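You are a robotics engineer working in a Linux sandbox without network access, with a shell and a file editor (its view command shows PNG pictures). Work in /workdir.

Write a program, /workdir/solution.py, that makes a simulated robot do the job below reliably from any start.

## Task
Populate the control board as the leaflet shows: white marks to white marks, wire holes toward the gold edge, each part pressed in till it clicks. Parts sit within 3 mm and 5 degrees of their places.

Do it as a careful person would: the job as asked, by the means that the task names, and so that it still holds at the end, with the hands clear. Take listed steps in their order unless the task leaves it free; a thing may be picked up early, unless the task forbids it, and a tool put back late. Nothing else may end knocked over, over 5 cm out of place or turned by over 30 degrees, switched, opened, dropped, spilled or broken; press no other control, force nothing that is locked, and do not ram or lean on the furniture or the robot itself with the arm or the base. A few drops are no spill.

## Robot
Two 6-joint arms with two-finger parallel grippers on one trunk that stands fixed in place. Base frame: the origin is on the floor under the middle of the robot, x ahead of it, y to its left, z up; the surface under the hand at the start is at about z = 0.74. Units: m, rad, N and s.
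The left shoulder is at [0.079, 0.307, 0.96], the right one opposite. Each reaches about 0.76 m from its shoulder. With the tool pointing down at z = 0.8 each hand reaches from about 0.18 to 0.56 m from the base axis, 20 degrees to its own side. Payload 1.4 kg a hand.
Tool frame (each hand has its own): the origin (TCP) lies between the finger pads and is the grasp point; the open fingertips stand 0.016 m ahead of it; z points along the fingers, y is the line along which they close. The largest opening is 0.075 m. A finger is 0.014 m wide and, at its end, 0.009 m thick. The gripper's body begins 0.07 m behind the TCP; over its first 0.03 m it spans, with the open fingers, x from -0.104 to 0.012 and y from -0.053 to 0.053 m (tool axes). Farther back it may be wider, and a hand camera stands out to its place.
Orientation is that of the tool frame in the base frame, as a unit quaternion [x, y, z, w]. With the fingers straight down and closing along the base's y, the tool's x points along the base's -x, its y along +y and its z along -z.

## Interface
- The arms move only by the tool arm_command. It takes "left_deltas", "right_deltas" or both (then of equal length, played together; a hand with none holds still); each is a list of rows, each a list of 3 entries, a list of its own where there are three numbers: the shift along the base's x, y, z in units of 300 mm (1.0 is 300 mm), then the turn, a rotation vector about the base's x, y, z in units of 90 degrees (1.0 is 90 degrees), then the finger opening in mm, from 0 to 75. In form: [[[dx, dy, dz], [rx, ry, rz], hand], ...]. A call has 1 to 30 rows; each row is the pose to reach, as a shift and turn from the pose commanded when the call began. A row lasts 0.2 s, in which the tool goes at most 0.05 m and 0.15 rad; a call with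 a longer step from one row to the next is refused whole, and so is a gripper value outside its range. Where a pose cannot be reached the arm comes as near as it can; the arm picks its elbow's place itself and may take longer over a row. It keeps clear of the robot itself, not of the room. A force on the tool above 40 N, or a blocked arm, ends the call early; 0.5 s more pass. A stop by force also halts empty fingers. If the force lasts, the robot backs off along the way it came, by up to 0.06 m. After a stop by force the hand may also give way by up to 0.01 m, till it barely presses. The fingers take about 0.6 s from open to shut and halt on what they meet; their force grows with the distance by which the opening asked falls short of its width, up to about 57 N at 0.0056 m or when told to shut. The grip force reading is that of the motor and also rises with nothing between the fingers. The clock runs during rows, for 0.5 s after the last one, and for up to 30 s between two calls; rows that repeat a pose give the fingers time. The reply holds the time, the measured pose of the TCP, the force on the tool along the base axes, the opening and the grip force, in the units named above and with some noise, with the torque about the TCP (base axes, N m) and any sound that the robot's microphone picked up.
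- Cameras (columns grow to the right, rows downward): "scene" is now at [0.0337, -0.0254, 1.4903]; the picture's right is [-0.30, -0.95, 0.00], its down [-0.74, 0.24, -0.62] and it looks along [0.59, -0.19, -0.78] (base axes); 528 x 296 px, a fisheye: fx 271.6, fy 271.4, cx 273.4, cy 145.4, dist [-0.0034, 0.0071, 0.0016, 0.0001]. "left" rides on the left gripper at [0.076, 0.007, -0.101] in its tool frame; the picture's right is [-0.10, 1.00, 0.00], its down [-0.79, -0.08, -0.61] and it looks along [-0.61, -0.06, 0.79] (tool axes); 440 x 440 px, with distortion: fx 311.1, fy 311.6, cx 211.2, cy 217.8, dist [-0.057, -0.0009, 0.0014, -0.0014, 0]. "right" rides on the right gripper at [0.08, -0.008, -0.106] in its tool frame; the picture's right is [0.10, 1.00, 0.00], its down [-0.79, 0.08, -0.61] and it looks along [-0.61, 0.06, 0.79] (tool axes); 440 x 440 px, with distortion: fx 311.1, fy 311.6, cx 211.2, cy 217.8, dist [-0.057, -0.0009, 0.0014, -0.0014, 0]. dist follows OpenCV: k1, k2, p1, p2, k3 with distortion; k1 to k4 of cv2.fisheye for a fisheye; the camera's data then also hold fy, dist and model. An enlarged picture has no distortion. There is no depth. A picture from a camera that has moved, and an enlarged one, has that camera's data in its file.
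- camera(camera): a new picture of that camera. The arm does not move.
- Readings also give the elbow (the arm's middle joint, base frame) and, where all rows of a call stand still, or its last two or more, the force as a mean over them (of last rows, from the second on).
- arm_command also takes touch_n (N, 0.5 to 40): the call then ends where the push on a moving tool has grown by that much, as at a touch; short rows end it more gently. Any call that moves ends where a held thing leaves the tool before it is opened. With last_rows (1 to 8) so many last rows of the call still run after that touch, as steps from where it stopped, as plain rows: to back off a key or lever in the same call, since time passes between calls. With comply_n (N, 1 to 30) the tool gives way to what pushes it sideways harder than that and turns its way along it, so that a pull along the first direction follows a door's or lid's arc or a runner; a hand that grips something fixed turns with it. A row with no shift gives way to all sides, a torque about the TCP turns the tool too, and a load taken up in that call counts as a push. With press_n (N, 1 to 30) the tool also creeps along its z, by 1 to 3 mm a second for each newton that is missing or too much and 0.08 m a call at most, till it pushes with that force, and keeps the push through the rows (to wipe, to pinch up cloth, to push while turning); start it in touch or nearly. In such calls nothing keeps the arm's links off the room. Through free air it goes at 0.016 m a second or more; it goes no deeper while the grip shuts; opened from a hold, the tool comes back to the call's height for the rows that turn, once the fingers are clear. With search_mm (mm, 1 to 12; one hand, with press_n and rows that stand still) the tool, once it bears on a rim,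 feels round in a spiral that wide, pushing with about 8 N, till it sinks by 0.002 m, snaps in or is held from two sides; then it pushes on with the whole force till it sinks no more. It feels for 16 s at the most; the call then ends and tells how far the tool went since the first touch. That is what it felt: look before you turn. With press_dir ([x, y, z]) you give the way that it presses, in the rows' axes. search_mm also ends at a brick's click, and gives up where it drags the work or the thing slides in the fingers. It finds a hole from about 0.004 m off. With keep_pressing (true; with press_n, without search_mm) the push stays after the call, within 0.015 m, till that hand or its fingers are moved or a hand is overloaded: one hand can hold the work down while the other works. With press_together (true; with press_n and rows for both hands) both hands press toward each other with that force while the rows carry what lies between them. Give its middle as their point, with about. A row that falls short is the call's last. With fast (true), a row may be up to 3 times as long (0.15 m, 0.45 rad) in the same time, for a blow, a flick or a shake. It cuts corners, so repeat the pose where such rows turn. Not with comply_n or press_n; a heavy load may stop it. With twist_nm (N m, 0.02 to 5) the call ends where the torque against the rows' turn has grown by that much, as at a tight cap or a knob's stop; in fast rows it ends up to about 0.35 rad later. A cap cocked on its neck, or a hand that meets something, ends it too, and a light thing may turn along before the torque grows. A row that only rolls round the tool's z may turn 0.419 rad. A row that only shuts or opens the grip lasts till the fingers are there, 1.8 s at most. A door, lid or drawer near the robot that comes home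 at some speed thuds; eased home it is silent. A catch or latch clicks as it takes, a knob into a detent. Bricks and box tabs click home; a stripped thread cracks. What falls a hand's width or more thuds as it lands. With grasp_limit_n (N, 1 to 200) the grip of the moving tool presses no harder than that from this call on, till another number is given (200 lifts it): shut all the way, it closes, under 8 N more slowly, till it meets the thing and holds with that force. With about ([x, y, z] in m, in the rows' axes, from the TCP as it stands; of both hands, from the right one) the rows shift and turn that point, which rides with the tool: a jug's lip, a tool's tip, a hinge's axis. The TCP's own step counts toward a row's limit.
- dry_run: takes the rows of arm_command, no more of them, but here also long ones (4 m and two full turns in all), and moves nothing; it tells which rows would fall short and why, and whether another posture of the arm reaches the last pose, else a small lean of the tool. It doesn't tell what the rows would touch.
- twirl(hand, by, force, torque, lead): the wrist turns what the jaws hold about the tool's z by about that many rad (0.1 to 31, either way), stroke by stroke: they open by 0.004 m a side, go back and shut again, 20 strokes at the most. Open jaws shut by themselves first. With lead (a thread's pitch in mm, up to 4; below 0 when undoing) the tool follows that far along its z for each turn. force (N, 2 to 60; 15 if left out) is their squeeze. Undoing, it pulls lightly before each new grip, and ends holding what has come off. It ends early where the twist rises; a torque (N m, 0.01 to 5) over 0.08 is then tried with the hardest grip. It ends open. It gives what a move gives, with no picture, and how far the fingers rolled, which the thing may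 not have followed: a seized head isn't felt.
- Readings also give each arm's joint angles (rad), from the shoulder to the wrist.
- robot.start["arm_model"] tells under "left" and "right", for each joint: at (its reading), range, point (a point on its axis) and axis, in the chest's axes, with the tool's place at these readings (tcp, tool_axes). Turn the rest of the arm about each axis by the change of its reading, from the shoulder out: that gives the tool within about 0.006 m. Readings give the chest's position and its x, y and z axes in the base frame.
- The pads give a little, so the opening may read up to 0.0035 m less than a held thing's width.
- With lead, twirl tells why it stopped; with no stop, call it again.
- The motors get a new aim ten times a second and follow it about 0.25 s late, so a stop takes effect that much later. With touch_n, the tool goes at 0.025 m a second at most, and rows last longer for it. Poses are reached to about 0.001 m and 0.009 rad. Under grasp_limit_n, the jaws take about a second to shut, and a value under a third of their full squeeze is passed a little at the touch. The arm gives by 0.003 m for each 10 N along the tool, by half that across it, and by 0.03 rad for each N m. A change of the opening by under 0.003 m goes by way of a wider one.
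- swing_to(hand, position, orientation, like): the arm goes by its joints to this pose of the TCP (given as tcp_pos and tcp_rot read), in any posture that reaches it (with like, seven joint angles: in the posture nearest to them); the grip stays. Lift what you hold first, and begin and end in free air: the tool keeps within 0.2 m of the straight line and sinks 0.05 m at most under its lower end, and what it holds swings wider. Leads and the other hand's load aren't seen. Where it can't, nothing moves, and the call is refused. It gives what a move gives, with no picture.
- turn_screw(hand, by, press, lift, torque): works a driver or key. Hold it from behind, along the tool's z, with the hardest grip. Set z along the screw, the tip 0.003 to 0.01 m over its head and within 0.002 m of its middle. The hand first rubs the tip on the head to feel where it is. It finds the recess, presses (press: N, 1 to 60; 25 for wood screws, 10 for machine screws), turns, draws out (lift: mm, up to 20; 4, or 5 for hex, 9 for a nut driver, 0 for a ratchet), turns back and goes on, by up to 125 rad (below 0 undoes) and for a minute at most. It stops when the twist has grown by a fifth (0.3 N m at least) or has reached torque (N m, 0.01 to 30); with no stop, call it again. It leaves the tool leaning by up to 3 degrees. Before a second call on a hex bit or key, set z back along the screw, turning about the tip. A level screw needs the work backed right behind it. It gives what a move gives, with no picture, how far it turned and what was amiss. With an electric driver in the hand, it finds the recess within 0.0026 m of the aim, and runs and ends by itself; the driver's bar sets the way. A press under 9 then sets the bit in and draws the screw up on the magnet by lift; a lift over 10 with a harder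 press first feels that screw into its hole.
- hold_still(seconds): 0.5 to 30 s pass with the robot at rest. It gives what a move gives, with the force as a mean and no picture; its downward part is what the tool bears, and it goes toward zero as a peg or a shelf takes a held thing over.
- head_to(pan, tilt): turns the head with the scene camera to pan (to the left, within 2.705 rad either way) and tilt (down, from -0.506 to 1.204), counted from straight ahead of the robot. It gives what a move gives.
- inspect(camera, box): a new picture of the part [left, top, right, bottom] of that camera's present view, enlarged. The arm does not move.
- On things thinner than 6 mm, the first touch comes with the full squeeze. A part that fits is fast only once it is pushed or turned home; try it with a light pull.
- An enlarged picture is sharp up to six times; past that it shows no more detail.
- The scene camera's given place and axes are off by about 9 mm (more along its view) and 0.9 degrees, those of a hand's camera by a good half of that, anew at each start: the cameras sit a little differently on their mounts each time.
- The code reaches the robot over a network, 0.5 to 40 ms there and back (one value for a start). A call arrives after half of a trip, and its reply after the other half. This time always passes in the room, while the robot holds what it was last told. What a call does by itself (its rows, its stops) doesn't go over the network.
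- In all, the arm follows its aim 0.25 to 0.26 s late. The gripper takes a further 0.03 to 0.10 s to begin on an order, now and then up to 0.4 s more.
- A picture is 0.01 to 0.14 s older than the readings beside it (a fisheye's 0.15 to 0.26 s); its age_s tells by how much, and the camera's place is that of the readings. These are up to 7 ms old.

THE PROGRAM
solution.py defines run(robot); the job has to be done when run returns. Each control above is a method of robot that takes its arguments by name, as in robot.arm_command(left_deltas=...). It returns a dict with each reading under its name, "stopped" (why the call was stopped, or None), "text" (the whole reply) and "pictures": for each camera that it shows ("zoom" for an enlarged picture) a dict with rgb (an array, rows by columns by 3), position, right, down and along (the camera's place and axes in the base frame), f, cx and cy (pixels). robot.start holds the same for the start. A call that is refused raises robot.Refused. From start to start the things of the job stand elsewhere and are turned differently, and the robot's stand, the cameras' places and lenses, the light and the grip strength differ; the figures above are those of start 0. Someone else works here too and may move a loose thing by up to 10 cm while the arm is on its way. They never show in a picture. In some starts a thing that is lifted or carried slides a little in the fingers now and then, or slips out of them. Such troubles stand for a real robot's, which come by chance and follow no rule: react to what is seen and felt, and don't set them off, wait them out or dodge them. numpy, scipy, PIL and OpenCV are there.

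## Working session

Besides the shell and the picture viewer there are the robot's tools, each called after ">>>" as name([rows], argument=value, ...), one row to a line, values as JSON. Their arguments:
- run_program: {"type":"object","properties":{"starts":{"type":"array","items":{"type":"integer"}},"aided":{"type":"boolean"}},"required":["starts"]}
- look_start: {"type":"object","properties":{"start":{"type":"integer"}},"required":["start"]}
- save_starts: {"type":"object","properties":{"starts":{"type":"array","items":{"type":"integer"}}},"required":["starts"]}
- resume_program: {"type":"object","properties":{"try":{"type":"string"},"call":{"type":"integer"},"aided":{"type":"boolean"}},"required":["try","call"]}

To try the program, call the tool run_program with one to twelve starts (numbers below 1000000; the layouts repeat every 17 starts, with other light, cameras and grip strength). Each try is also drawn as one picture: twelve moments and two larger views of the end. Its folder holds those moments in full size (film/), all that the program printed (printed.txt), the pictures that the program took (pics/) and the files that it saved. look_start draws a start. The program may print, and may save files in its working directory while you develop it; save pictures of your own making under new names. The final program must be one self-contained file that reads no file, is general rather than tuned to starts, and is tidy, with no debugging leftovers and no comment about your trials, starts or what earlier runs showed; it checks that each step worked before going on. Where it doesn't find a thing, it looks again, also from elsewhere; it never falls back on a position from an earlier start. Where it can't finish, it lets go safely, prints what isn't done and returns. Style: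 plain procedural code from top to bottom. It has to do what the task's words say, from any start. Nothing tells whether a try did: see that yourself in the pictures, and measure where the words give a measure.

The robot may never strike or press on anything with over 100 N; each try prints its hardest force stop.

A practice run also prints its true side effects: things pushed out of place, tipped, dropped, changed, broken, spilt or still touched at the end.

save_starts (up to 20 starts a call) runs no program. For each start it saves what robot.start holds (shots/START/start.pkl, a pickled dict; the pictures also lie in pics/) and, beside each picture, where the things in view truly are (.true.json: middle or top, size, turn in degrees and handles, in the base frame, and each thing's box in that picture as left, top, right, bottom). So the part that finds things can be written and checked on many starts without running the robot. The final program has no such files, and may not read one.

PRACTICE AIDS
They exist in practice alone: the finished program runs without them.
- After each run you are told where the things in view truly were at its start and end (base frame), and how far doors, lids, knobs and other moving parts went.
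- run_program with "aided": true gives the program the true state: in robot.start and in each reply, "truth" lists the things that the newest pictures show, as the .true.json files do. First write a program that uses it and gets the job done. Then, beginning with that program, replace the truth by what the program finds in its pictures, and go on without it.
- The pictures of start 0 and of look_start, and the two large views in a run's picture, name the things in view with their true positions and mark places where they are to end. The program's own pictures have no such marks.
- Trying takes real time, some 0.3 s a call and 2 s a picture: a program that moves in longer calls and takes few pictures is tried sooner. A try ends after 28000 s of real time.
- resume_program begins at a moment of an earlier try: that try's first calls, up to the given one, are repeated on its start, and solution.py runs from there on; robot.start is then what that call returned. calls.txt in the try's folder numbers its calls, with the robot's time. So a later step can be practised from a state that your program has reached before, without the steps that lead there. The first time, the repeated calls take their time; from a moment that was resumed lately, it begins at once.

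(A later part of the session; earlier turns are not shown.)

```bash
cd /workdir && cat src/40_room.py src/50_plan.py
```

```text
# ---------------------------------------------------------------- room for the gripper

MAP_CORNER, MAP_CELLS = np.array([-0.5, -0.85]), (1000, 1700)


def along(corners, step):
    corners = np.array(corners, float)
    return np.vstack([np.linspace(a, b, int(np.ceil(norm(b - a) / step)), endpoint=False)
                      for a, b in zip(corners, corners[1:])] + [corners[-1:]])


def gripper_points():
    """Points on the gripper: x, y, z with the fingers shut, the finger they ride on, and which swollen map they use."""
    tips = [(x, y * s, z, s, 0) for x, z in along([(6.5, -12), (6.5, 15.5), (-7.5, 15.5), (-36, 1)], 4.7)
            for y in (1.5, 6.5, 11.5) for s in (1, -1)]
    roots = [(x, y * s, z, s, 1) for edge in ([(-40, -3), (-95, -48)], [(3, -20), (3, -70)]) for x, z in along(edge, 12)
             for y in (5, 8.5 - z / 6, 12 - z / 3) for s in (1, -1)]
    body = [(x, y, -70, 0, 3) for x in np.linspace(-97, 5, 6) for y in (-46, -23, 0, 23, 46)]
    camera = [(x, y, z, 0, 3) for x, z in ((25, -112), (45, -112), (70, -106), (90, -103), (99, -115), (90, -133)) for y in (-10, 10)]
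    wrist = [(x, y, z, 0, 3) for z in (-120, -160, -200) for x, y in ((-80, 0), (-8, 0), (-44, 36), (-44, -36))]
    return np.array(tips + roots + body + camera + wrist) * [0.001, 0.001, 0.001, 1, 1]


GRIPPER = gripper_points()
SLACK = 0.035 * np.maximum(norm(GRIPPER[:, :3:2] - [0, 0.0155]) - 0.008, 0)


def map_heights(but=None):
    """Map the height of all that is known, but for one thing, swollen sideways by 2, 5, 8, ... mm."""
    heights = np.full(MAP_CELLS, -0.2, np.float32)
    heights[round((-0.152 - MAP_CORNER[0]) * 1000):] = TABLE
    things = S["fixed"] + S["loose"] + [{"name": name, "T": T} for name, T in [*SOCKETS.values(), ("trunk", S["base"])]]
    hulls = [apply(thing["T"], hull) for thing in things if thing is not but for hull in SHAPES[thing["name"]]["hulls"]]
    for hull in sorted(hulls, key=lambda hull: hull[:, 2].max()):
        cells = cv2.convexHull(np.int32((hull[:, 1::-1] - MAP_CORNER[::-1]) * 16000))
        cv2.fillConvexPoly(heights, cells, hull[:, 2].max(), shift=4)
    maps = [cv2.dilate(heights, np.ones((3, 3)))]
    for _ in range(5):
        maps.append(cv2.dilate(maps[-1], cv2.getStructuringElement(cv2.MORPH_ELLIPSE, (7, 7))))
    S["heights"] = np.array(maps)


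def height_under(points, swell):
    cells = np.int32((points[..., :2] - MAP_CORNER) * 1000 + 0.5)
    return S["heights"].take((swell * MAP_CELLS[0] + cells[..., 0]) * MAP_CELLS[1] + cells[..., 1], mode="clip")


def clearance(T, width, swell=0, slack=1):
    """How far the gripper at the poses T (n, 4, 4), with its fingers this far apart, stays over the bench."""
    local = np.c_[GRIPPER[:, :3], np.ones(len(GRIPPER)), GRIPPER[:, 3] / 2].astype(np.float32)
    frames = np.concatenate([T[:, :3], T[:, :3, 1:2] * np.reshape(width, (-1, 1, 1))], 2).astype(np.float32)
    points = local @ frames.transpose(0, 2, 1)
    return (points[..., 2] - slack * SLACK - height_under(points, GRIPPER[:, 4].astype(int) + swell)).min(1)


# ---------------------------------------------------------------- moving the arms

STIFFNESS = np.array([80, 80, 80, 10, 10, 10])  # N m per rad


def play(q):
    """How far (rad) each motor's aim must be ahead of its joint to overcome the friction."""
    return np.array([2.7, 7.3 + 9 * np.sin(q[1]), 6.5, 3.7, 1.9, 3.6]) / 1000


def rows_to(hand, aims):
    """The rows that send the motors' aim through these joint angles; a turn may grow past half a circle."""
    start, spin, rows = forward(hand, S[hand]["aim"])[0], np.zeros(3), []
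    for aim in aims:
        d = gap(start, forward(hand, aim)[0])
        spin = min(d[:3], d[:3] * (1 - 2 * np.pi / (norm(d[:3]) + 1e-9)), key=lambda other: norm(other - spin))
        rows.append([(d[3:] / 0.3).tolist(), (spin / (np.pi / 2)).tolist(), S[hand]["opening"]])
    return {hand + "_deltas": rows}


def command(hand, aims, **options):
    """Send the aim on its way; in a compliant call the robot adds no trim of its own. Tells whether it got through."""
    arm, rows = S[hand], []
    aims = np.clip(aims, LOW + 0.005, HIGH - 0.005)
    for a, b in zip([arm["aim"], *aims], aims):
        step = gap(forward(hand, a)[0], forward(hand, b)[0])
        rows += list(np.linspace(a, b, 2 + int(max(norm(step[:3]) / 0.135, norm(step[3:]) / 0.044)))[1:])
    for first in range(0, len(rows), 25):
        reply = call("arm_command", **rows_to(hand, rows[first:first + 25]), comply_n=30, **options)
        if reply["stopped"] or "out of reach" in reply["text"]:
            arm["aim"] = joints(hand)
            return False
        arm["aim"] = rows[first:first + 25][-1]
    return True


def follow(hand, path, pace=0.032, free=True):
    """Lead the joints through these angles, ahead of them by their play; tells whether they got through.

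    Unless the way is known to be free, the aim is remembered where it is, however far the arm stays behind it.
    """
    if not np.isfinite(path).all():
        return False
    arm, q = S[hand], along([joints(hand), *path], 0.02)
    poses = [forward(hand, angles)[0] for angles in q]
    steps = np.array([np.zeros(6)] + [gap(A, B) for A, B in zip(poses, poses[1:])])
    time = np.cumsum(np.maximum(norm(steps[:, :3]) / 0.105, norm(steps[:, 3:]) / pace)) + 1e-9
    rows = np.arange(1, time[-1] + 3.2)
    paces = np.cumsum(np.minimum(1, 0.4 * np.minimum(rows, rows[::-1] - 0.6)))
    way = np.clip((arm["aim"] - q[0]) / play(q[0]), -1, 1)
    aims, last, lead = [], q[0], arm["aim"] - q[0]
    for row, t in enumerate(paces / paces[-1] * time[-1]):
        angles = np.array([np.interp(t, time, column) for column in q.T])
        moved = abs(angles - last) > 0.0011
        way, last = np.where(moved, np.sign(angles - last), way), np.where(moved, angles, last)
        lead = lead + (way * play(angles) - lead) * (0.7 if row + 1 < len(paces) else 1)
        aims.append(angles + lead)
    if not command(hand, aims):
        return False
    if free:
        now = joints(hand)
        arm["aim"] = now + np.where(abs(now - q[0]) > 0.003, lead, np.clip(arm["aim"] - now, -play(now), play(now)))
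    return True


def lifted(hand, q, level):
    """The joint angles with the tool raised to at least this level: straight up if it can, or else by the shoulder."""
    T = tool_at(hand, q)
    rise = max(0, level - T[2, 3])
    if room(hand, raised(T, rise)) > 0.02:
        return joints_for(hand, raised(T, rise))
    return q - np.eye(6)[1] * rise / max(0.2, norm((T[:3, 3] - apply(S[hand]["base"], [0.06, 0.3 * SIDE[hand], 0]))[:2]))


def path_clearance(hand, q):
    poses = np.array([tool_at(hand, angles) for angles in along(q, 0.05)])
    least = clearance(poses, S[hand]["opening"] / 1000, 2).min()
    if S[hand]["held"]:
        corners = apply(inv(S[hand]["held"]["grasp"]), SHAPES[S[hand]["held"]["name"]]["corners"][::3])
        points = corners @ poses[:, :3, :3].transpose(0, 2, 1) + poses[:, None, :3, 3]
        least = min(least, (points[..., 2] - height_under(points, 3)).min())
    return least


def travel(hand, T, margin=0.012):
    """Go to T by the lowest clear way: up, across and down."""
    for _ in range(3):
        ends, paths = [joints(hand), joints_for(hand, T)], []
        lowest = min(tool(hand)[2, 3], T[2, 3])
        for level in lowest + np.arange(0, 0.2, 0.015):
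            for between in ([], [np.array([ends[0][0] / 2 + ends[1][0] / 2, 0.4, 1.8, 1.2, 1.57, ends[0][5] / 2 + ends[1][5] / 2])]):
                path = [lifted(hand, q, level) for q in [ends[0], *between, ends[1]]]
                paths.append((path_clearance(hand, path), path))
                if paths[-1][0] > margin:
                    break
            if paths[-1][0] > margin:
                break
        if follow(hand, [*max(paths, key=lambda path: path[0])[1], ends[1]]):
            return True
    return False


def glide(hand, T, pace=0.015, free=True):
    """Go straight from where the tool is measured to T."""
    start = tool(hand)
    return follow(hand, [joints_for(hand, nudge(start, share * gap(start, T))) for share in (0.25, 0.5, 0.75, 1)], pace, free)


def settle(hand, T, across=0.0007, upright=0.0015, tries=8):
    """Go to T, and try again while the tool is measured too far off it."""
    for ease in 1 + 0.08 * np.arange(tries):
        glide(hand, T)
        miss = gap(tool(hand), T) / ease
        if norm(miss[3:5]) < across and abs(miss[5]) < upright and norm(miss[:3]) < 0.02:
            return


def rise(hand, height):
    level = tool(hand)[2, 3] + height
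    for _ in range(3):
        if tool(hand)[2, 3] < level - 0.006:
            glide(hand, tool_at(hand, lifted(hand, joints(hand), level)), 0.01)


def strain(hand, point, force):
    """How far (rad) the motors' aim must be ahead of the joints for the tool to push at this point with this force."""
    _, axes, points = forward(hand, joints(hand))
    return np.cross(axes, apply(inv(S[hand]["base"]), point) - points) @ force / STIFFNESS


def set_fingers(hand, millimetres, **options):
    S[hand]["opening"] = float(np.clip(millimetres, 0, 75))
    return command(hand, [S[hand]["aim"]], **options)


def park(hand):
    """Take the arm aside, out of the other's way and out of the scene camera's view of the table."""
    side = SIDE[hand]
    q = backward(hand, pose([0.14, side * 0.56, 1.0]) @ turn(Z, side * 75) @ DOWN)
    if norm(joints(hand) - q) > 0.15:
        if "heights" in S:
            travel(hand, tool_at(hand, q))
        else:
            follow(hand, [q])


# ---------------------------------------------------------------- grasps
# A grasp is the tool's pose in the part's frame.

# The boxes on which the fingers may lie (mm): the axes along which they may close, the box's size, the height of its
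# middle, its turn about x (degrees) and what it costs to use it.
GRIPS = {"long chip": [((0, 1), (16, 52, 6), 7.3, 0, 0)], "short chip": [((0, 1), (16, 36.8, 6), 7.3, 0, 0)],
         "capacitor": [((0,), (18, 18, 16), 23, 0, 0), ((0,), (18, 18, 16), 26, 0, 0), ((0,), (18, 18, 16), 34, 0, 0.1)],
         "relay": [((0, 1), (21, 28, 24), 17.5, 0, 0)],
         "fuse": [((0, 1), (5.5, 19, 5), 17.5, 0, 0), ((1,), (5.5, 20, 19), 10, 90, 1),
                  ((1,), (5.5, 26, 8), 10, 50, 3), ((1,), (5.5, 26, 8), 10, -50, 3)],
         "grey plug": [((0, 1), (15, 22.3, 15), 14.5, 0, 0)], "green plug": [((0, 1), (15, 32.5, 15), 14.5, 0, 0)],
         "spacer": [((0,), (12, 12, 13), 15.3, 0, 0)], "display": [((0, 1), (28, 62, 6.5), 7.35, 0, 0)]}
PAD = np.array([(x, 0, z) for x in np.linspace(-7.5, 6.5, 15) for z in np.linspace(0.5, 15.5, 16)])
REGRASP = 3
FUSE_TOP = 0.0195 * Z  # a fuse that is held by its ends turns about this point


@functools.cache
def grasps_of(name):
    """All grasps of a part, with their widths and how much worse each is than a deep one."""
    found = []
    for axes, size, height, twist, flaw in GRIPS.get(name) or GRIPS[kind(name)]:
        for axis, quarter in itertools.product(axes, range(4)):
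            closing = np.eye(3)[axis]
            down = rot(closing * quarter * np.pi / 2) @ -Z
            extent = abs(down @ size)
            for sign, tilt, share in itertools.product((1, -1), range(-55, 56, 5), (1, 0.75, 0.6)):
                depth, z = share * min(extent - 0.6, 16), rot(closing * np.radians(tilt)) @ down
                if name in ROUND and quarter % 2 and depth < extent / 2 + 2:
                    continue
                R = np.c_[np.cross(sign * closing, z), sign * closing, z]
                pad = PAD @ R.T
                sunk = pad @ down - (pad @ down).max() + depth
                shift = down * (sunk[sunk > 0].mean() - extent / 2) - pad[sunk > 0].mean(0)
                found.append((at(0, 0, height) @ turn(X, twist) @ pose(shift / 1000, R), size[axis] / 1000,
                              flaw + (1.5 + 3 * (extent < 7 and kind(name) == "fuse")) * (1 - share) + 0.4 * (size[axis] > 35)))
    return [np.array(column) for column in zip(*found)]


def alike(name, T, grasped):
    """The poses (..., k, 4, 4) that look the same as T, as far as that makes a difference to a grasp or a placing."""
    step = 15 if name in ROUND else 360 if grasped else SYMMETRY.get(kind(name), 360)
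    return np.asarray(T)[..., None, :, :] @ np.array([turn(Z, degrees) for degrees in range(0, 360, step)])


def tightness(T, widths):
    """0 where the gripper has room to spare, 1 where it has little, 4 where it barely fits, and else infinite."""
    costs, tight = np.zeros(len(T)), np.arange(len(T))
    for cost, less, swell, slack in ((1, 0, 1, 1), (4, 0, 0, 1), (np.inf, 0.0035, 0, 0)):
        tight = tight[clearance(T[tight], widths[tight] - less, swell, slack) < 0.0002]
        costs[tight] = cost
    return costs


def pose_costs(hand, poses, grasps, widths, exact=False):
    """What it costs (n, m) to hold a part at each of the poses with each of the grasps; infinite where it can't be.

    With exact the part is to be seated: the display can't be held by its ends then, as the spacers' pegs stand there.
    """
    up = poses[:, 2, :3]
    costs = np.full((len(poses), len(grasps)), np.inf)
    i, j = np.nonzero((abs(up @ grasps[:, :3, 1].T) < 0.2) & (up @ grasps[:, :3, 2].T < -0.5) & ~(exact & (widths > 0.05)))
    T = poses[i] @ grasps[j]
    free = np.minimum(room(hand, T), room(hand, raised(T, 0.03)) + 0.02)
    i, j, T, free = (values[free > 0.04] for values in (i, j, T, free))
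    for first in range(0, len(T), 4000):
        k = slice(first, first + 4000)
        costs[i[k], j[k]] = (0.8 * tightness(T[k], widths[j[k]]) + (1.5 + 2 * exact) * (1 + T[k, 2, 2]) + 20 * T[k, 2, 1] ** 2
                             + (2 + exact) * np.maximum(0, 1 - free[k] / 0.3) ** 2)
    return costs


def blade_angle(grasps):
    """How far (degrees) a held part's underside points from along the fingers toward the camera's side."""
    return np.degrees(np.arctan2(-grasps[..., 2, 0], -grasps[..., 2, 2]))


def wipe(hand, start, end, hinge=np.array([-0.004, 0, 0.0135])):
    """The tool's poses that swing a fuse's blades from one angle to another on a wall of an empty socket, or None.

    The fuse turns about the hinge, a point of the tool.
    """
    way, reach = np.sign(start - end), FUSE_TOP[2]
    for tilt in sorted(range(-10, 51, 5), key=lambda tilt: abs(tilt - 0.45 * start - 0.55 * end)):
        slant = np.radians(np.linspace(start, end, 7) - tilt)
        height = reach * np.cos(np.maximum(way * slant, 0)) + 0.0025
        ahead = way * 0.0085 + np.where(way * slant > 0, reach * np.sin(slant), (height - 0.008) * np.tan(slant))
        for wall in ("J4", "J6") if abs(start - tilt) < 43 else ():
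            path = np.array([SOCKETS[wall][1] @ pose([x, 0, z]) @ turn(Y, -tilt) @ DOWN @ pose(-hinge) for x, z in zip(ahead, height)])
            if min(room(hand, path).min(), room(hand, raised(path, 0.03)).min()) > 0.1 and clearance(path, 0.019, 0, 0).min() > -0.001:
                return path
    return None


def after_pivot(hand, goal):
    """The cost of seating a fuse after a pivot, and the best angle of its blades."""
    grasps, widths, flaws = grasps_of("fuse")
    costs = pose_costs(hand, alike("fuse", goal, False), grasps, widths, True).min(0) + flaws
    costs += np.where((abs(blade_angle(grasps) - 25) < 16) & (widths == 0.019), abs(blade_angle(grasps) - 20) / 50, np.inf)
    return costs.min(), blade_angle(grasps[costs.argmin()])


def seating_costs(hand, name, goal, grasps, widths):
    """What it costs to seat a part from each grasp; a fuse that is held by its ends may be pivoted first."""
    costs = pose_costs(hand, alike(name, goal, False), grasps, widths, True).min(0)
    if kind(name) == "fuse":
        (cost, end), angles = after_pivot(hand, goal), blade_angle(grasps)
        can = (widths == 0.019) & (angles > end) & (angles < 81) & (grasps[:, 2, 3] + 0.0125 * grasps[:, 2, 2] > 0.012)
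        costs = np.where(can & (wipe(hand, 80, end) is not None), np.minimum(costs, cost + 0.7 + abs(angles - 73) / 50), costs)
    return costs


def layovers(name, up):
    """Poses in which a part can rest on free table to be gripped anew; up is its present upward axis."""
    body, faces = SHAPES[name], RESTS[kind(name)]
    spots = np.array([(x, y, TABLE) for x in np.arange(-0.1, 0.24, 0.02) for y in np.arange(-0.44, 0.45, 0.02)])
    ring = np.array([(r * np.cos(a), r * np.sin(a), 0) for r in np.linspace(0, body["radius"], 4) for a in np.arange(16) * np.pi / 8])
    spots = spots[(abs(height_under(spots[:, None] + ring, 4) - TABLE) < 0.001).all(1)]
    crowd = (height_under(spots[:, None] + ring * 0.07 / body["radius"], 5) > TABLE + 0.001).mean(1)
    chosen = []
    for spot in spots[np.argsort(crowd + 1.5 * abs(spots[:, 1] - S["base"][1, 3]) + 2 * abs(spots[:, 0] - S["base"][0, 3] - 0.42))]:
        if len(chosen) < 20 and all(norm(spot - other) > 0.07 for other in chosen):
            chosen.append(spot)
    if name == "capacitor":
        faces = (3,)
    elif resting(name, faces[0])[2, :3] @ up > 0.7 or kind(name) == "fuse" and abs(up[0]) > 0.7:
        faces = faces[:1]
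    return np.array([pose(spot) @ turn(Z, yaw) @ resting(name, face) for spot in chosen for face in faces
                     for yaw in range(0, 360, 360 if name in ROUND and face in (0, 5) else 30)])


def leaning(name, T):
    """The poses (..., k, 4, 4) in which a part may be let go to come to rest at T: a capacitor may lean on an end."""
    leans = [np.eye(4)] + [at(0, -9, end) @ turn(X, degrees * (1 if end else -1)) @ at(0, 9, -end)
                           for end in (0, 46) for degrees in (15, 30, 42) if name == "capacitor"]
    return np.asarray(T)[..., None, :, :] @ np.array(leans)


def holding_costs(hand, name, poses, grasps, widths):
    poses = alike(name, poses, True)
    return pose_costs(hand, poses.reshape(-1, 4, 4), grasps, widths).reshape(*poses.shape[:2], -1).min(1)


def ways_on(name, goal, up):
    """Layovers, the cost of finishing from each, and for each hand the cost of finishing from each grasp."""
    grasps, widths, flaws = grasps_of(name)
    stops = layovers(name, up)
    holding = np.array([holding_costs(hand, name, stops, grasps, widths) for hand in SIDE])
    onward = np.array([seating_costs(hand, name, goal, grasps, widths) for hand in SIDE])
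    for _ in range(3):
        rest = REGRASP + (holding + (onward + flaws)[:, None]).min((0, 2))
        onward = np.minimum(onward, (holding + rest[:, None]).min(1))
    return stops, rest, onward


def toppling_costs(name, grasps):
    """What it costs to lay a capacitor down from a grasp that doesn't let it lie level; other parts can't be."""
    slant = np.minimum(abs(blade_angle(grasps) + 38), abs(blade_angle(grasps) - 142))
    return np.where((slant < 41) & (name == "capacitor"), REGRASP + 0.5 + slant / 30, np.inf)


def reachable(hand, T):
    """Ask the robot whether the arm would get to T without meeting its own body."""
    q = joints_for(hand, T)
    path = [*np.linspace(joints(hand), lifted(hand, q, 0.2), 12)[1:], lifted(hand, q, T[2, 3] + 0.04), q]
    return f"{len(path)} (" not in call("dry_run", **rows_to(hand, path))["text"]


def grasp_choices(thing, goal):
    """The ways to take a loose part on toward its goal, the best first: cost, hand, the tool's pose and the width."""
    name = thing["name"]
    map_heights(but=thing)
    grasps, widths, flaws = grasps_of(name)
    poses = alike(name, thing["T"], True)
    picking = np.array([pose_costs(hand, poses, grasps, widths) + flaws for hand in SIDE])
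    onward = np.array([seating_costs(hand, name, goal, grasps, widths) for hand in SIDE])
    costs = picking + np.minimum(onward, toppling_costs(name, grasps))[:, None]
    if costs.min() > REGRASP + 1 + 3 * (name == "capacitor"):
        costs = np.minimum(costs, picking + ways_on(name, goal, thing["T"][2, :3])[2][:, None])
    order = np.unravel_index(np.argsort(costs, axis=None)[:40], costs.shape)
    return [(costs[h, k, g], list(SIDE)[h], poses[k] @ grasps[g], widths[g]) for h, k, g in zip(*order) if costs[h, k, g] < np.inf]
```

```bash
cd /workdir && cat src/60_pick.py src/70_seat.py
```

```text
# ---------------------------------------------------------------- taking a part

NEARBY = np.diag([0.008, 0.008, 0.1, 0.003, 0.003, 0.0008]) ** 2


def look_over():
    """One sharp picture of the whole bench from the head, with both arms out of the way."""
    for hand in SIDE:
        park(hand)
    return stitched([zoom("scene", [x, y, TABLE], 0.19) for x in (-0.03, 0.21) for y in (-0.42, -0.14, 0.14, 0.42)])


def look_again():
    """Find all parts that aren't seated yet anew."""
    view, S["loose"] = look_over(), []
    S["loose"] = survey(view, [step[0] for step in S["steps"]])
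    dbg("survey", [(t["name"], round(float(t["score"]), 2)) for t in S["loose"]])
    map_heights()


def seen_from_hand(hand, thing):
    """How the hand's camera finds a loose part moved from where it was noted (a shift and a turn about z), or None."""
    name, point = thing["name"], middle_of(thing)
    view = zoom(hand, point, SHAPES[name]["radius"] + 0.026)
    view["screens"] = finger_screens(hand) + screens([other for other in S["loose"] + S["fixed"] if other is not thing])
    S[hand]["table"] = table_tones(view["rgb"])
    spun = lambda degrees: pose(point) @ turn(Z, degrees) @ pose(-point)
    score, T = locate(view, name, point, 0.016, [spun(degrees) @ thing["T"] for degrees in (0, -12, 12)], NEARBY)
    if kind(name) in ("chip", "plug"):
        other, U = locate(view, name, point, 0.016, [spun(180) @ thing["T"]], NEARBY)
        score, T = (other, U) if other > score + 0.04 else (score, T)
    yaw = 0 if name in ROUND and abs(T[2, 2]) > 0.9 else np.degrees(gap(thing["T"], T)[2])
    dbg("seen", name, score=score, shift=(apply(T, SHAPES[name]["middle"]) - point) * 1e3, yaw=yaw, draw=(view, name, T))
    return pose(apply(T, SHAPES[name]["middle"]) - point) @ spun(yaw) if score > 0.62 else None


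def tip_height(T):
    return apply(T, [[-0.0075, 0, 0.0155], [0.0065, 0, 0.0155]])[:, 2].min() - TABLE


def holds(hand):
    """Whether the fingers still stand as far apart as the part is wide."""
    held = S[hand]["held"]
    return bool(held) and -0.0045 < S["now"][hand + "_finger_gap"] - held["width"] < 0.0025


def held_pose(hand):
    return tool(hand) @ inv(S[hand]["held"]["grasp"])


def spare_room(T, width):
    """How much wider (mm) than a part the fingers can open with the tool at T."""
    return {0: 10, 1: 6}.get(tightness(T[None], np.array([width]))[0], 4)


def let_go(hand):
    width, S[hand]["held"] = S[hand]["held"]["width"], None
    set_fingers(hand, 1000 * width + spare_room(tool(hand), width) - 1)


def approach(hand, thing, T, width):
    """Hover over a loose part and look at it; gives its move from where it was noted, or None if the plan is void."""
    top = apply(thing["T"], SHAPES[thing["name"]]["corners"])[:, 2].max() - TABLE
    set_fingers(hand, 1000 * width + 25)
    if not travel(hand, raised(T, top - tip_height(T) + 0.025)):
        return None
    moved = seen_from_hand(hand, thing)
    if moved is None:
        rise(hand, 0.03)
        look_again()
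    elif norm(apply(moved, middle_of(thing)) - middle_of(thing)) > 0.009 or norm(rotvec(moved[:3, :3])) > 0.2:
        thing["T"] = raised(moved @ thing["T"], thing["T"][2, 3] - (moved @ thing["T"])[2, 3])
        return None
    return moved


def pick(hand, thing, T, width):
    """Grip a loose part with the tool at T and lift it; tells whether the hand holds it."""
    name, body = thing["name"], SHAPES[thing["name"]]
    spare = spare_room(T, width)
    above, height = apply(thing["T"], body["corners"])[:, 2].max() - TABLE - tip_height(T), tip_height(T)
    moved = approach(hand, thing, T, width)
    if moved is None:
        return False
    spot, T = moved @ thing["T"], moved @ T
    S[hand]["opening"] = min(75, 1000 * width + spare)
    settle(hand, raised(T, above + 0.004), 0.0002 * spare, 0.002, 5)
    on_table = height < 0.0025
    glide(hand, raised(T, -(height + 0.002) * on_table), 0.008)
    dbg("down", miss=gap(T, tool(hand)) * 1e3, height=height * 1e3, spare=spare)
    if tool(hand)[2, 3] - T[2, 3] < 0.004:
        miss = gap(tool(hand), T)
        if on_table:
            spot = raised(spot, -miss[5] + height)
        elif abs(miss[5]) > 0.0012 or norm(miss[3:5]) > 0.002:
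            settle(hand, T, 0.002, 0.0012, 2)
            dbg("down again", miss=gap(T, tool(hand)) * 1e3)
        set_fingers(hand, 0, grasp_limit_n=200)
        grasp = inv(spot) @ tool(hand)
        middle = grasp[:3, 3] - grasp[:3, 1] * (grasp[:3, 1] @ (grasp[:3, 3] - body["middle"]))
        S[hand]["held"] = {"name": name, "grasp": pose(middle, (inv(spot) @ T)[:3, :3]), "width": width,
                           "spreads": (0.06, 0.003, 0.0012 if on_table else 0.003)}
        dbg("shut", gap=S["now"][hand + "_finger_gap"] * 1e3, width=width * 1e3)
        if not holds(hand):
            S[hand]["held"] = None
            set_fingers(hand, 1000 * width + spare)
    rise(hand, above + 0.012)
    return holds(hand)


def fit_grasp(view, name, prior, spreads):
    """The held part's pose in the tool's frame that suits the view best, and its score.

    It is thought to lie within spreads (pitch, x, z) of the prior, unless the view tells clearly that it has slid.
    """
    body, is_fuse = SHAPES[name], kind(name) == "fuse"
    hinge, carry = apply(prior, FUSE_TOP) if is_fuse else 0.01 * Z, np.eye(6)
    carry[3:, :3] = np.cross(np.eye(3), prior[:3, 3] - hinge).T
    doubt = lambda pitch, x, z: carry @ np.diag([0.015, pitch, 0.015, x, 0.0006, z]) ** 2 @ carry.T
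    rough, fits, patch = [], [], cut_out(view, apply(prior, body["middle"]), body["radius"] + 0.02)
    patch["screens"] = view["screens"]
    for pitch, (x, z) in itertools.product(range(-30, 31, 10), ((0, 0), (-3, 0), (3, 0), (0, -3), (0, 3))):
        start = at(x, 0, z) @ pose(hinge) @ turn(Y, pitch) @ pose(-hinge) @ prior
        rough.append(fit_shape(view, body, start, doubt(0.07, 0.002, 0.002), (4, 2)))
    starts = [prior] + [fit[0] for fit in sorted(rough, key=lambda fit: -fit[2])[:8]]
    for start, (cover, handicap) in itertools.product(starts, ((doubt(*spreads), 0), (doubt(0.2, 0.004, 0.004), 0.05))):
        T, _, score = fit_shape(view, body, start, cover, (3, 2, 1, 1), prior)
        change, count = gap(prior, T), len(outline(view, body, T)[0])
        score *= count / (count + 15)
        if is_fuse:
            score = 0.6 * score + 0.4 * likeness(patch, body, T, np.zeros((1, 2), int))[0]
        fits.append((score - 0.007 * change @ np.linalg.solve(cover, change) - handicap, T))
    return max(fits, key=lambda fit: fit[0])


def measure_grasp(hand):
    """Measure in a picture how the part lies in the fingers; gives how well the picture bears it out."""
    held = S[hand]["held"]
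    body, prior = SHAPES[held["name"]], inv(held["grasp"])
    view = zoom(hand, apply(tool(hand) @ prior, body["middle"]), body["radius"] + 0.008)
    view["T"], view["table"] = S[hand]["mount"], S[hand]["table"]
    view["screens"] = [(finger, inv(tool(hand)) @ T, margin) for finger, T, margin in finger_screens(hand)]
    score, T = fit_grasp(view, held["name"], prior, held["spreads"])
    dbg("grasp", score=score, change=np.r_[gap(prior, T)[:3], apply(T, body["middle"]) - apply(prior, body["middle"])] * 1e3, draw=(view, held["name"], T))
    note(prior=prior, fitted=T, part=held["name"])
    held.update(grasp=inv(T), spreads=(0.03, 0.0008, 0.0008))
    return score


def put_down(hand, goal):
    """Set the held part on the table where it can best be gripped anew; tells whether that worked."""
    held = S[hand]["held"]
    name = held["name"]
    stops, rest, _ = ways_on(name, goal, held_pose(hand)[2, :3])
    poses = alike(name, leaning(name, stops), False)
    costs = pose_costs(hand, raised(poses, 0.002).reshape(-1, 4, 4), held["grasp"][None], np.array([held["width"]])).reshape(poses.shape[:3])
    costs += np.minimum(rest, 50)[:, None, None] + 2 * abs(poses[..., 2, 2]) * (name == "capacitor")
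    for index in np.argsort(costs, axis=None)[:20]:
        choice = np.unravel_index(index, costs.shape)
        T = poses[choice] @ held["grasp"]
        if costs[choice] < np.inf and reachable(hand, T):
            break
    else:
        return False
    dbg("layover", cost=costs[choice], at=stops[choice[0]][:3, 3] * 1e3, lean=choice[1])
    if not travel(hand, raised(T, 0.012)) or not holds(hand):
        return False
    glide(hand, raised(T, -0.002), 0.006)
    dbg("set down", miss=gap(T, tool(hand)) * 1e3)
    let_go(hand)
    rise(hand, 0.035)
    S["loose"].append({"name": name, "T": stops[choice[0]]})
    return True


# ---------------------------------------------------------------- seating a part

def entry_height(name):
    """How far over its seat a part is clear of its socket."""
    return 0.0145 if name == "capacitor" else 0.0055 if kind(name) in ("chip", "relay") else 0.0075


def seating_pose(hand, goal):
    """The goal as it suits the held part best, or None if it can't be seated from this grasp."""
    held = S[hand]["held"]
    poses = alike(held["name"], goal, False)
    if held["name"] in ROUND:
        twist = np.degrees(np.arctan2(held["grasp"][1, 1], held["grasp"][0, 1]))
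        poses = poses @ turn(Z, -twist)
    leans = (0, 3, -3, 6, -6) if kind(held["name"]) == "fuse" else (0,)
    for lenience, lean in itertools.product((0, 0.002, 0.004), leans):
        tried = poses @ at(0, 0, 5) @ turn(Y, lean) @ at(0, 0, -5)
        costs = pose_costs(hand, raised(tried, lenience), held["grasp"][None], np.array([held["width"]]), True)[:, 0]
        if costs.min() < np.inf:
            return tried[costs.argmin()]
    return None


def push(hand, T, way, point, force):
    """Aim at T so that the tool, which goes this way, gets there while it pushes at the point with this force."""
    lead = np.clip((joints_for(hand, pose(0.005 * way) @ T) - joints_for(hand, T)) / 0.002, -1, 1) * play(joints(hand))
    aim = joints_for(hand, T) + lead + strain(hand, point, force * way)
    return command(hand, [*np.linspace(S[hand]["aim"], aim, 4)[1:], aim])


def ease(hand):
    command(hand, np.linspace(S[hand]["aim"], joints(hand), 4)[1:])


def pivot(hand, end):
    """Swing a fuse in the fingers till its blades stand at this angle: grip it lightly and wipe them on a wall."""
    held = S[hand]["held"]
    hinge, start = apply(inv(held["grasp"]), FUSE_TOP), blade_angle(held["grasp"])
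    path, way, force = wipe(hand, start, end, hinge), np.sign(end - start), 1.5
    dbg("pivot", start=start, end=end, hinge=hinge * 1e3, ok=path is not None and np.degrees(np.arctan2(path[0][2, 0], -path[0][2, 2])), x=path is not None and apply(path[0], hinge) * 1e3)
    if path is None or not travel(hand, raised(path[0], 0.035)) or not holds(hand):
        return
    dbg("board", ok=sight_near(hand, path[0][:3, 3] * 0.7))
    glide(hand, pose([-way * 0.004, 0, 0.01]) @ path[0])
    set_fingers(hand, 0, grasp_limit_n=1)
    settle(hand, pose(-way * 0.004 * X) @ path[0], 0.0015, 0.001, 3)
    marks = way * path[:, 0, 3]
    for _ in range(30):
        place = way * tool(hand)[0, 3]
        if place > marks[-1] + 0.0005 or force > 16 or not holds(hand):
            break
        step = np.clip(marks[-1] + 0.001 - place, 0.0012, 0.002)
        T = pose([way * (place + step), path[0][1, 3], np.interp(place - 0.001, marks, path[:, 2, 3])], path[0][:3, :3])
        push(hand, T, way * X, apply(T, hinge) - 0.015 * Z, force)
        force = max(0, force + 400 * (place + step - way * tool(hand)[0, 3]))
        dbg("   wipe", force=force, miss=gap(T, tool(hand))[3:] * 1e3, past=(way * tool(hand)[0, 3] - marks[-1]) * 1e3, felt=np.array(S["now"][hand + "_ft_force"]))
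    ease(hand)
    glide(hand, pose([-way * 0.006, 0, 0.002]) @ tool(hand))
    set_fingers(hand, 0, grasp_limit_n=200)
    rise(hand, 0.02)
    held.update(grasp=held["grasp"] @ pose(hinge) @ turn(Y, start - end) @ pose(0.001 * Z - hinge), spreads=(0.2, 0.0015, 0.0015))
    if holds(hand):
        measure_grasp(hand)
        dbg("pivoted", angle=blade_angle(held["grasp"]), tool=np.degrees(np.arctan2(tool(hand)[2, 0], -tool(hand)[2, 2])), hinge=apply(inv(held["grasp"]), FUSE_TOP) * 1e3)
        truth_check(hand, np.eye(4))


def line_up(hand, goal):
    """Set the held part on the mouth of its socket; gives the tool's pose for the seated part, or None."""
    held = S[hand]["held"]
    entry, middle = entry_height(held["name"]), apply(goal, SHAPES[held["name"]]["middle"])
    if not holds(hand) or not sight_near(hand, middle):
        return None
    measure_grasp(hand)
    truth_check(hand, goal)
    place = seating_pose(hand, goal)
    if place is None:
        return None
    T = place @ held["grasp"]
    for tolerance in np.linspace(0.0009, 0.0015, 7):
        settle(hand, raised(T, entry + 0.003), 0.001, 0.0015, 3)
        glide(hand, raised(T, entry - 0.003), 0.004, free=False)
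        miss = apply(held_pose(hand), SHAPES[held["name"]]["middle"]) - middle
        if abs(miss[:2]).max() < tolerance + 0.0006:
            dbg("board", ok=sight_board(hand, middle * [0.8, 0.8, 0], 0.06))
            miss = apply(held_pose(hand), SHAPES[held["name"]]["middle"]) - middle
        dbg("entered", miss=miss * 1e3, tilt=np.degrees(np.arctan2(T[2, 0], -T[2, 2])))
        if abs(miss[:2]).max() < tolerance or miss[2] < entry - 0.0025:
            truth_check(hand, goal)
            break
    return T if holds(hand) else None


def clicked():
    return S["clicks"] > 0


def press(hand, T, point, depth):
    """Push straight down at the point, ever harder, while the tool sinks by this depth to T or till something clicks."""
    for force in (5, 12, 19, 26):
        height = tool(hand)[2, 3] - T[2, 3]
        if clicked() or force > 12 and height > 0.6 * depth:
            break
        pushed = push(hand, raised(T, max(0, height - 0.003)), -Z, point, force)
        dbg("pressed", force=force, miss=gap(T, tool(hand)) * 1e3, felt=np.array(S["now"][hand + "_ft_force"]))
        if not pushed:
            break
    ease(hand)
    dbg("eased", miss=gap(T, tool(hand)) * 1e3, felt=np.array(S["now"][hand + "_ft_force"]))


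def caught(hand):
    """Whether the held part sticks in its socket. It is tried sideways, as a pull would lift the whole board."""
    T, places = tool(hand), []
    for shift in (0.005, -0.005, 0):
        glide(hand, pose([shift, shift, 0]) @ T, 0.008, free=False)
        places.append(tool(hand)[:2, 3])
    dbg("wiggle", travel=norm(places[0] - places[1]) * 1e3)
    return norm(places[0] - places[1]) < 0.0055


def press_home(hand, T, point):
    """Leave a part in its socket. Till it has clicked, grip it higher and press again: the fingers may be in the way."""
    held = S[hand]["held"]
    if not clicked():
        press(hand, T, point, 1)
    short = max(0, tool(hand)[2, 3] - T[2, 3])
    let_go(hand)
    for higher in (0.003, 0.006, 0.009):
        if not clicked():
            dbg("regrip", higher=higher * 1e3)
            settle(hand, raised(T, short + higher), 0.0015, 0.001, 3)
            set_fingers(hand, 0)
            press(hand, raised(T, higher), point, 1)
            S[hand]["held"] = held
            let_go(hand)
    rise(hand, 0.035)


def seat(hand, goal):
    """Try to put the held part into its socket; tells whether it was left there."""
    held, S["clicks"] = S[hand]["held"], 0
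    entry, middle = entry_height(held["name"]), apply(goal, SHAPES[held["name"]]["middle"])
    travel(hand, raised(goal @ held["grasp"], entry + 0.008))
    for x, y in ((0, 0), (0, 0), (1.5, 0), (-1.5, 0), (0, 1.5), (0, -1.5)):
        T = line_up(hand, at(x, y, 0) @ goal)
        if T is None:
            return False
        press(hand, T, middle, entry)
        if clicked() or caught(hand):
            press_home(hand, T, middle)
            dbg("left", clicked=clicked())
            truth_check(hand, goal, held["name"])
            return True
        truth_check(hand, goal)
        rise(hand, 0.01)
    return False
```

```bash
cd /workdir && cat src/80_run.py dev/hook.py dev/sum.py dev/d.sh dev/pic.py dev/x1.py
```

```text
# ---------------------------------------------------------------- the job

def prepare(robot):
    """Find the board and all that is on the bench, and calibrate both arms; tells whether that worked."""
    set_up(robot)
    S["steps"] = list(JOB)
    for hand in SIDE:
        park(hand)
    S["base"] = find_board()
    if S["base"] is None:
        return False
    for hand in SIDE:
        S[hand]["base"] = S["base"]
    view = look_over()
    leaflet = find_leaflet(view)
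    S["fixed"] += [{"name": "leaflet", "T": leaflet}] * (leaflet is not None)
    S["fixed"] += survey(view, ["capacitor rack", "fuse rack"])
    S["loose"] = survey(view, [step[0] for step in JOB])
    map_heights()
    for hand in SIDE:
        if not learn_arm(hand):
            return False
        park(hand)
        dbg("learnt", hand, n=len(S[hand]["views"]), fit=S[hand]["fit"] * 1e3)
    S["base"] = pose(np.mean([apply(S[hand]["base"], CHEST) for hand in SIDE], 0) - CHEST)
    return True


def take(name, goal, failed):
    """Pick up the part of this name that is easiest to bring to the goal; gives the hand that holds it, or None."""
    choices = [(cost + 3.5 * sum(norm(gap(T, other) * [1, 1, 1, 30, 30, 30]) < 0.35 for other in failed), hand, T, width, thing)
               for thing in S["loose"] if thing["name"] == name for cost, hand, T, width in grasp_choices(thing, goal)]
    for cost, hand, T, width, thing in sorted(choices, key=lambda choice: choice[0]):
        if reachable(hand, T):
            break
    else:
        dbg("no choice", len(choices))
        map_heights()
        look_again()
        return None
    dbg("choice", hand, cost=cost, tilt=np.degrees(np.arctan2(T[2, 0], -T[2, 2])), width=width * 1e3, at=middle_of(thing) * 1e3)
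    map_heights()
    park("left" if hand == "right" else "right")
    map_heights(but=thing)
    noted = thing["T"]
    if pick(hand, thing, T, width):
        S["loose"] = [other for other in S["loose"] if other is not thing]
        return hand
    S[hand]["held"] = None
    if thing["T"] is noted and any(other is thing for other in S["loose"]):
        failed.append(T)
        look_again()
    return None


def place(name, goal):
    """Bring a part of this name to the goal, setting it down and gripping it anew as often as that takes."""
    failed = []
    for _ in range(8):
        hand = take(name, goal, failed)
        if hand is None:
            continue
        if kind(name) == "fuse":
            measure_grasp(hand)
            truth_check(hand, np.eye(4))
        for _ in range(4 if kind(name) == "fuse" and S[hand]["held"]["width"] == 0.019 else 0):
            angle = blade_angle(S[hand]["held"]["grasp"])
            if holds(hand) and -30 < angle < 90 and (angle > 36 or seating_pose(hand, goal) is None):
                pivot(hand, after_pivot(hand, goal)[1])
        if seating_pose(hand, goal) is not None and seat(hand, seating_pose(hand, goal)):
            return True
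        if holds(hand) and not put_down(hand, goal) and holds(hand):
            return False
        if S[hand]["held"]:
            dbg("LOST")
            let_go(hand)
            look_again()
    return False


def run(robot):
    if not prepare(robot):
        print("Not done: the board could not be seen well enough to work on it.")
        return
    for step in JOB:
        name, socket_name, position = step
        goal = SOCKETS[socket_name][1] @ position
        dbg("=====", name)
        if skip(name):
            continue
        if place(name, goal):
            S["fixed"].append({"name": name, "T": goal})
            S["steps"] = [other for other in S["steps"] if other is not step]
        else:
            print("Not done:", name)
            for hand in SIDE:
                if S[hand]["held"]:
                    return
    map_heights()
    for hand in SIDE:
        park(hand)

# ======== development logging (not part of the final program)
import pickle, time, os, traceback
LOG = []
T0, LIMIT = time.time(), 2200
_call = call
def call(name, **k):
    t = time.time()
    if t - T0 > LIMIT: raise RuntimeError("dev time limit")
    r = _call(name, **k)
    e = {a: b for a, b in r.items() if a != "pictures"}
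    e["pics"] = {c: {a: b for a, b in p.items() if a != "rgb"} for c, p in r.get("pictures", {}).items()}
    e.update(name=name, args=k, real=time.time() - t, n=len(LOG) + 1, tag=S.get("tag"), scene=S["scene"],
             arms={h: {a: (b.copy() if hasattr(b, "copy") else b) for a, b in S[h].items() if a != "views"} for h in SIDE if h in S})
    LOG.append(e)
    if e.get("heard") or e.get("stopped") or "out of reach" in e.get("text", ""): dbg("      !", e.get("heard"), e.get("stopped"), [l for l in e["text"].split("\n") if "out of reach" in l])
    if len(LOG) % 100 == 0: pickle.dump({"log": LOG}, open("log.pkl", "wb"))
    return r
def note(**k):
    LOG[-1].setdefault("note", {}).update(k)
def snapshot():
    return pickle.dumps({k: v for k, v in S.items() if k not in ("robot", "now")})
_run = run
def run(robot):
    np.set_printoptions(precision=2, suppress=True, linewidth=200)
    try:
        _run(robot)
    except Exception:
        print(traceback.format_exc())
    finally:
        pickle.dump({"start": {a: b for a, b in robot.start.items() if a != "pictures"}, "log": LOG, "S": snapshot()}, open("log.pkl", "wb"))
SHOTS = []
def dbg(tag, *a, draw=None, **k):
    def f(v): return "%.2f" % v if isinstance(v, (float, np.floating)) else str(np.round(v, 1)) if isinstance(v, np.ndarray) else str(v)
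    line = " ".join([str(len(LOG)), tag, *map(str, a), *(n + "=" + f(v) for n, v in k.items())])
    if draw is not None:
        view, name, T = draw
        im = cv2.resize(np.ascontiguousarray(view["rgb"][..., ::-1]), None, fx=1.5, fy=1.5)
        for p in project(view, outline(view, SHAPES[name], T)[0]): cv2.circle(im, tuple(np.int32(((p + 0.5) * 1.5 - 0.5) * 16).tolist()), 12, (0, 0, 255), -1, cv2.LINE_AA, 4)
        cv2.imwrite("d%04d_%s.jpg" % (len(LOG), tag), im)
    open("dbg.txt", "a").write(line + "\n")
def sounds():
    return S["now"].get("heard"), S["now"]["stopped"]
def truth_check(hand, goal, name=None):
    if "truth" not in S["robot"].start: return
    est = goal if name else held_pose(hand); name = name or S[hand]["held"]["name"]
    call("camera", camera=hand); tr = LOG[-1].get("truth", [])
    B = np.r_[np.round((-S["base"][:2, 3] - [0.34, 0.02]) / 0.05) * 0.05 + [0.34, 0.02], 0.756]; m = apply(est, SHAPES[name]["middle"])
    t = min(tr, key=lambda t: norm(np.array(t["centre"]) - B - m), default=None)
    if t: dbg("   truth", t["name"], off_est=(np.array(t["centre"]) - B - m) * 1e3, off_goal=(np.array(t["centre"]) - B - apply(goal, SHAPES[name]["middle"])) * 1e3, yaw=t.get("yaw"), tilt=t.get("tilt"))
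def skip(name): return kind(name) in SKIP
SKIP = []
import sys,glob,re,collections
for d in sorted(glob.glob('/workdir/runs/%s_start*'%sys.argv[1]),key=lambda d:int(d.split('start')[1])):
    L=[l.split() for l in open(d+'/dbg.txt')]; parts=[]; cur=None
    for l in L:
        if l[1]=='=====': cur=collections.Counter(); cur['name']=''.join(w[:3] for w in l[2:]); cur['n']=l[0]; parts.append(cur)
        elif cur is not None:
            k=l[1]
            if k=='!': k='pop' if 'pop' in l[2] else 'snap' if l[2]=='snap' else 'reach' if 'reach' in ' '.join(l) else 'stop' if l[2]=='None' else l[2]
            if k=='left': k='noclick' if 'False' in l[2] else 'ok'
            if k=='board' and 'False' in l[2]: k='nosight'
            if k=='grasp':
                ch=[float(x) for x in re.findall(r'-?[\d.]+(?:e[-+]\d+)?',' '.join(l).split('change=')[1])]
                if (ch[3]**2+ch[5]**2)**.5>4.5: cur['slid']+=1
                if float(l[2].split('=')[1])<0.5: cur['lowscore']+=1
            cur[k]+=1
    out=[]
    for p in parts:
        f=['%s%d'%(k,p[k]) for k,lim in (('noclick',0),('pop',0),('LOST',0),('wiggle',0),('regrip',0),('stop',0),('reach',0),('survey',0),('nosight',1),('slid',0),('lowscore',0),('pivot',1),('layover',1),('snap',1),('entered',6),('thud',0),('drag',0)) if p[k]>lim]
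        if not p['ok'] and not p['noclick']: f.append('FAILED')
        if f: out.append('%s@%s:%s'%(p['name'],p['n'],','.join(f)))
    print(d.split('/')[-1],len(parts),' '.join(out),'|',open(d+'/printed.txt').read().strip()[-200:])
#!/bin/bash
# d.sh RUN_START from-call to-call
awk -v a=${2:-0} -v b=${3:-99999} '$1>=a && $1<=b' /workdir/runs/$1/dbg.txt | grep -v "board ok=True" | sed 's/sound=(None, None)//; s/   truth [a-z -]*off_est/   T est/; s/  */ /g; s/\[ /[/g; s/\.00//g' | cut -c1-${4:-150}
import sys,glob,pickle,os
sys.path.insert(0,'/workdir/dev')
from mont import mont
def files(run):
    d='/workdir/runs/'+run; L=pickle.load(open(d+'/log.pkl','rb'))['log']
    fs=[f for f in sorted(glob.glob(d+'/pics/*.png'),key=lambda f:int(os.path.basename(f).split('_')[0])) if not os.path.basename(f).startswith('000_')]
    ns=[e['n'] for e in L for c in e['pics']]
    return dict(zip(ns,fs)),L
if __name__=='__main__':
    out=[]
    for a in sys.argv[3:]:
        if '_start' in a: run=a; F,_=files(run); continue
        out.append(glob.glob('/workdir/runs/%s/d%04d_*.jpg'%(run,int(a[1:])))[0] if a[0]=='d' else F[int(a)])
    mont(out,'/workdir/tmp/a.png',int(sys.argv[1]),int(sys.argv[2]))

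def restore(robot, run, n):
    import pickle
    d = pickle.load(open("/workdir/runs/%s/log.pkl" % run, "rb"))
    S.update(pickle.loads(d["S"])); S["robot"] = robot
    e = d["log"][n - 1]; nxt = d["log"][min(n, len(d["log"]) - 1)]
    S["now"] = robot.start if "left_tcp_pos" in robot.start else [x for x in d["log"][:n] if "left_tcp_pos" in x][-1]
    for h in SIDE: S[h].update(nxt["arms"][h])
    S["clicks"] = 0
    map_heights()
def tr(hand, tag, **k):
    call("camera", camera=hand); t = [t for t in LOG[-1].get("truth", []) if "fuse" in t["name"] and t["centre"][2] > 0.75]
    B = np.r_[np.round((-S["base"][:2, 3] - [0.34, 0.02]) / 0.05) * 0.05 + [0.34, 0.02], 0.756]
    T = tool(hand)
    dbg(tag, **k, gap=S["now"][hand + "_finger_gap"] * 1e3, grip=S["now"][hand + "_finger_force"], felt=np.array(S["now"][hand + "_ft_force"]), tip=apply(T, [-0.0045, 0, 0.0139]) * 1e3, tool=np.degrees(np.arctan2(T[2, 0], -T[2, 2])),
        fuse=[(np.round((np.array(x["centre"]) - B) * 1e3).tolist(), x.get("tilt")) for x in t])
def run(robot):
    restore(robot, "023_start10", 90)
    hand = "right"; arm = S[hand]; hinge = np.array([-0.0045, 0, 0.0139])
    tr(hand, "start")
    for limit in (10, 5, 1):
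        set_fingers(hand, 0, grasp_limit_n=limit); call("hold_still", seconds=1); tr(hand, "limit", limit=limit)
    P = lambda x, z, tilt=45: pose([x / 1000, -0.096, z / 1000]) @ turn(Y, -tilt) @ DOWN @ pose(-hinge)
    settle(hand, P(83, 15.5), 0.0015, 0.001, 4); tr(hand, "ready")
    for force in (0, 2, 4, 6, 8, 10, 12):
        T = P(77, 15.5)
        lead = np.clip((joints_for(hand, T) - joints_for(hand, P(82, 15.5))) / 0.002, -1, 1) * play(joints(hand))
        aim = joints_for(hand, T) + lead + strain(hand, apply(T, hinge) - 0.012 * Z, -force * X)
        command(hand, [*np.linspace(arm["aim"], aim, 4)[1:], aim])
        tr(hand, "push", force=force)
        if apply(tool(hand), hinge)[0] < 0.068: break
```

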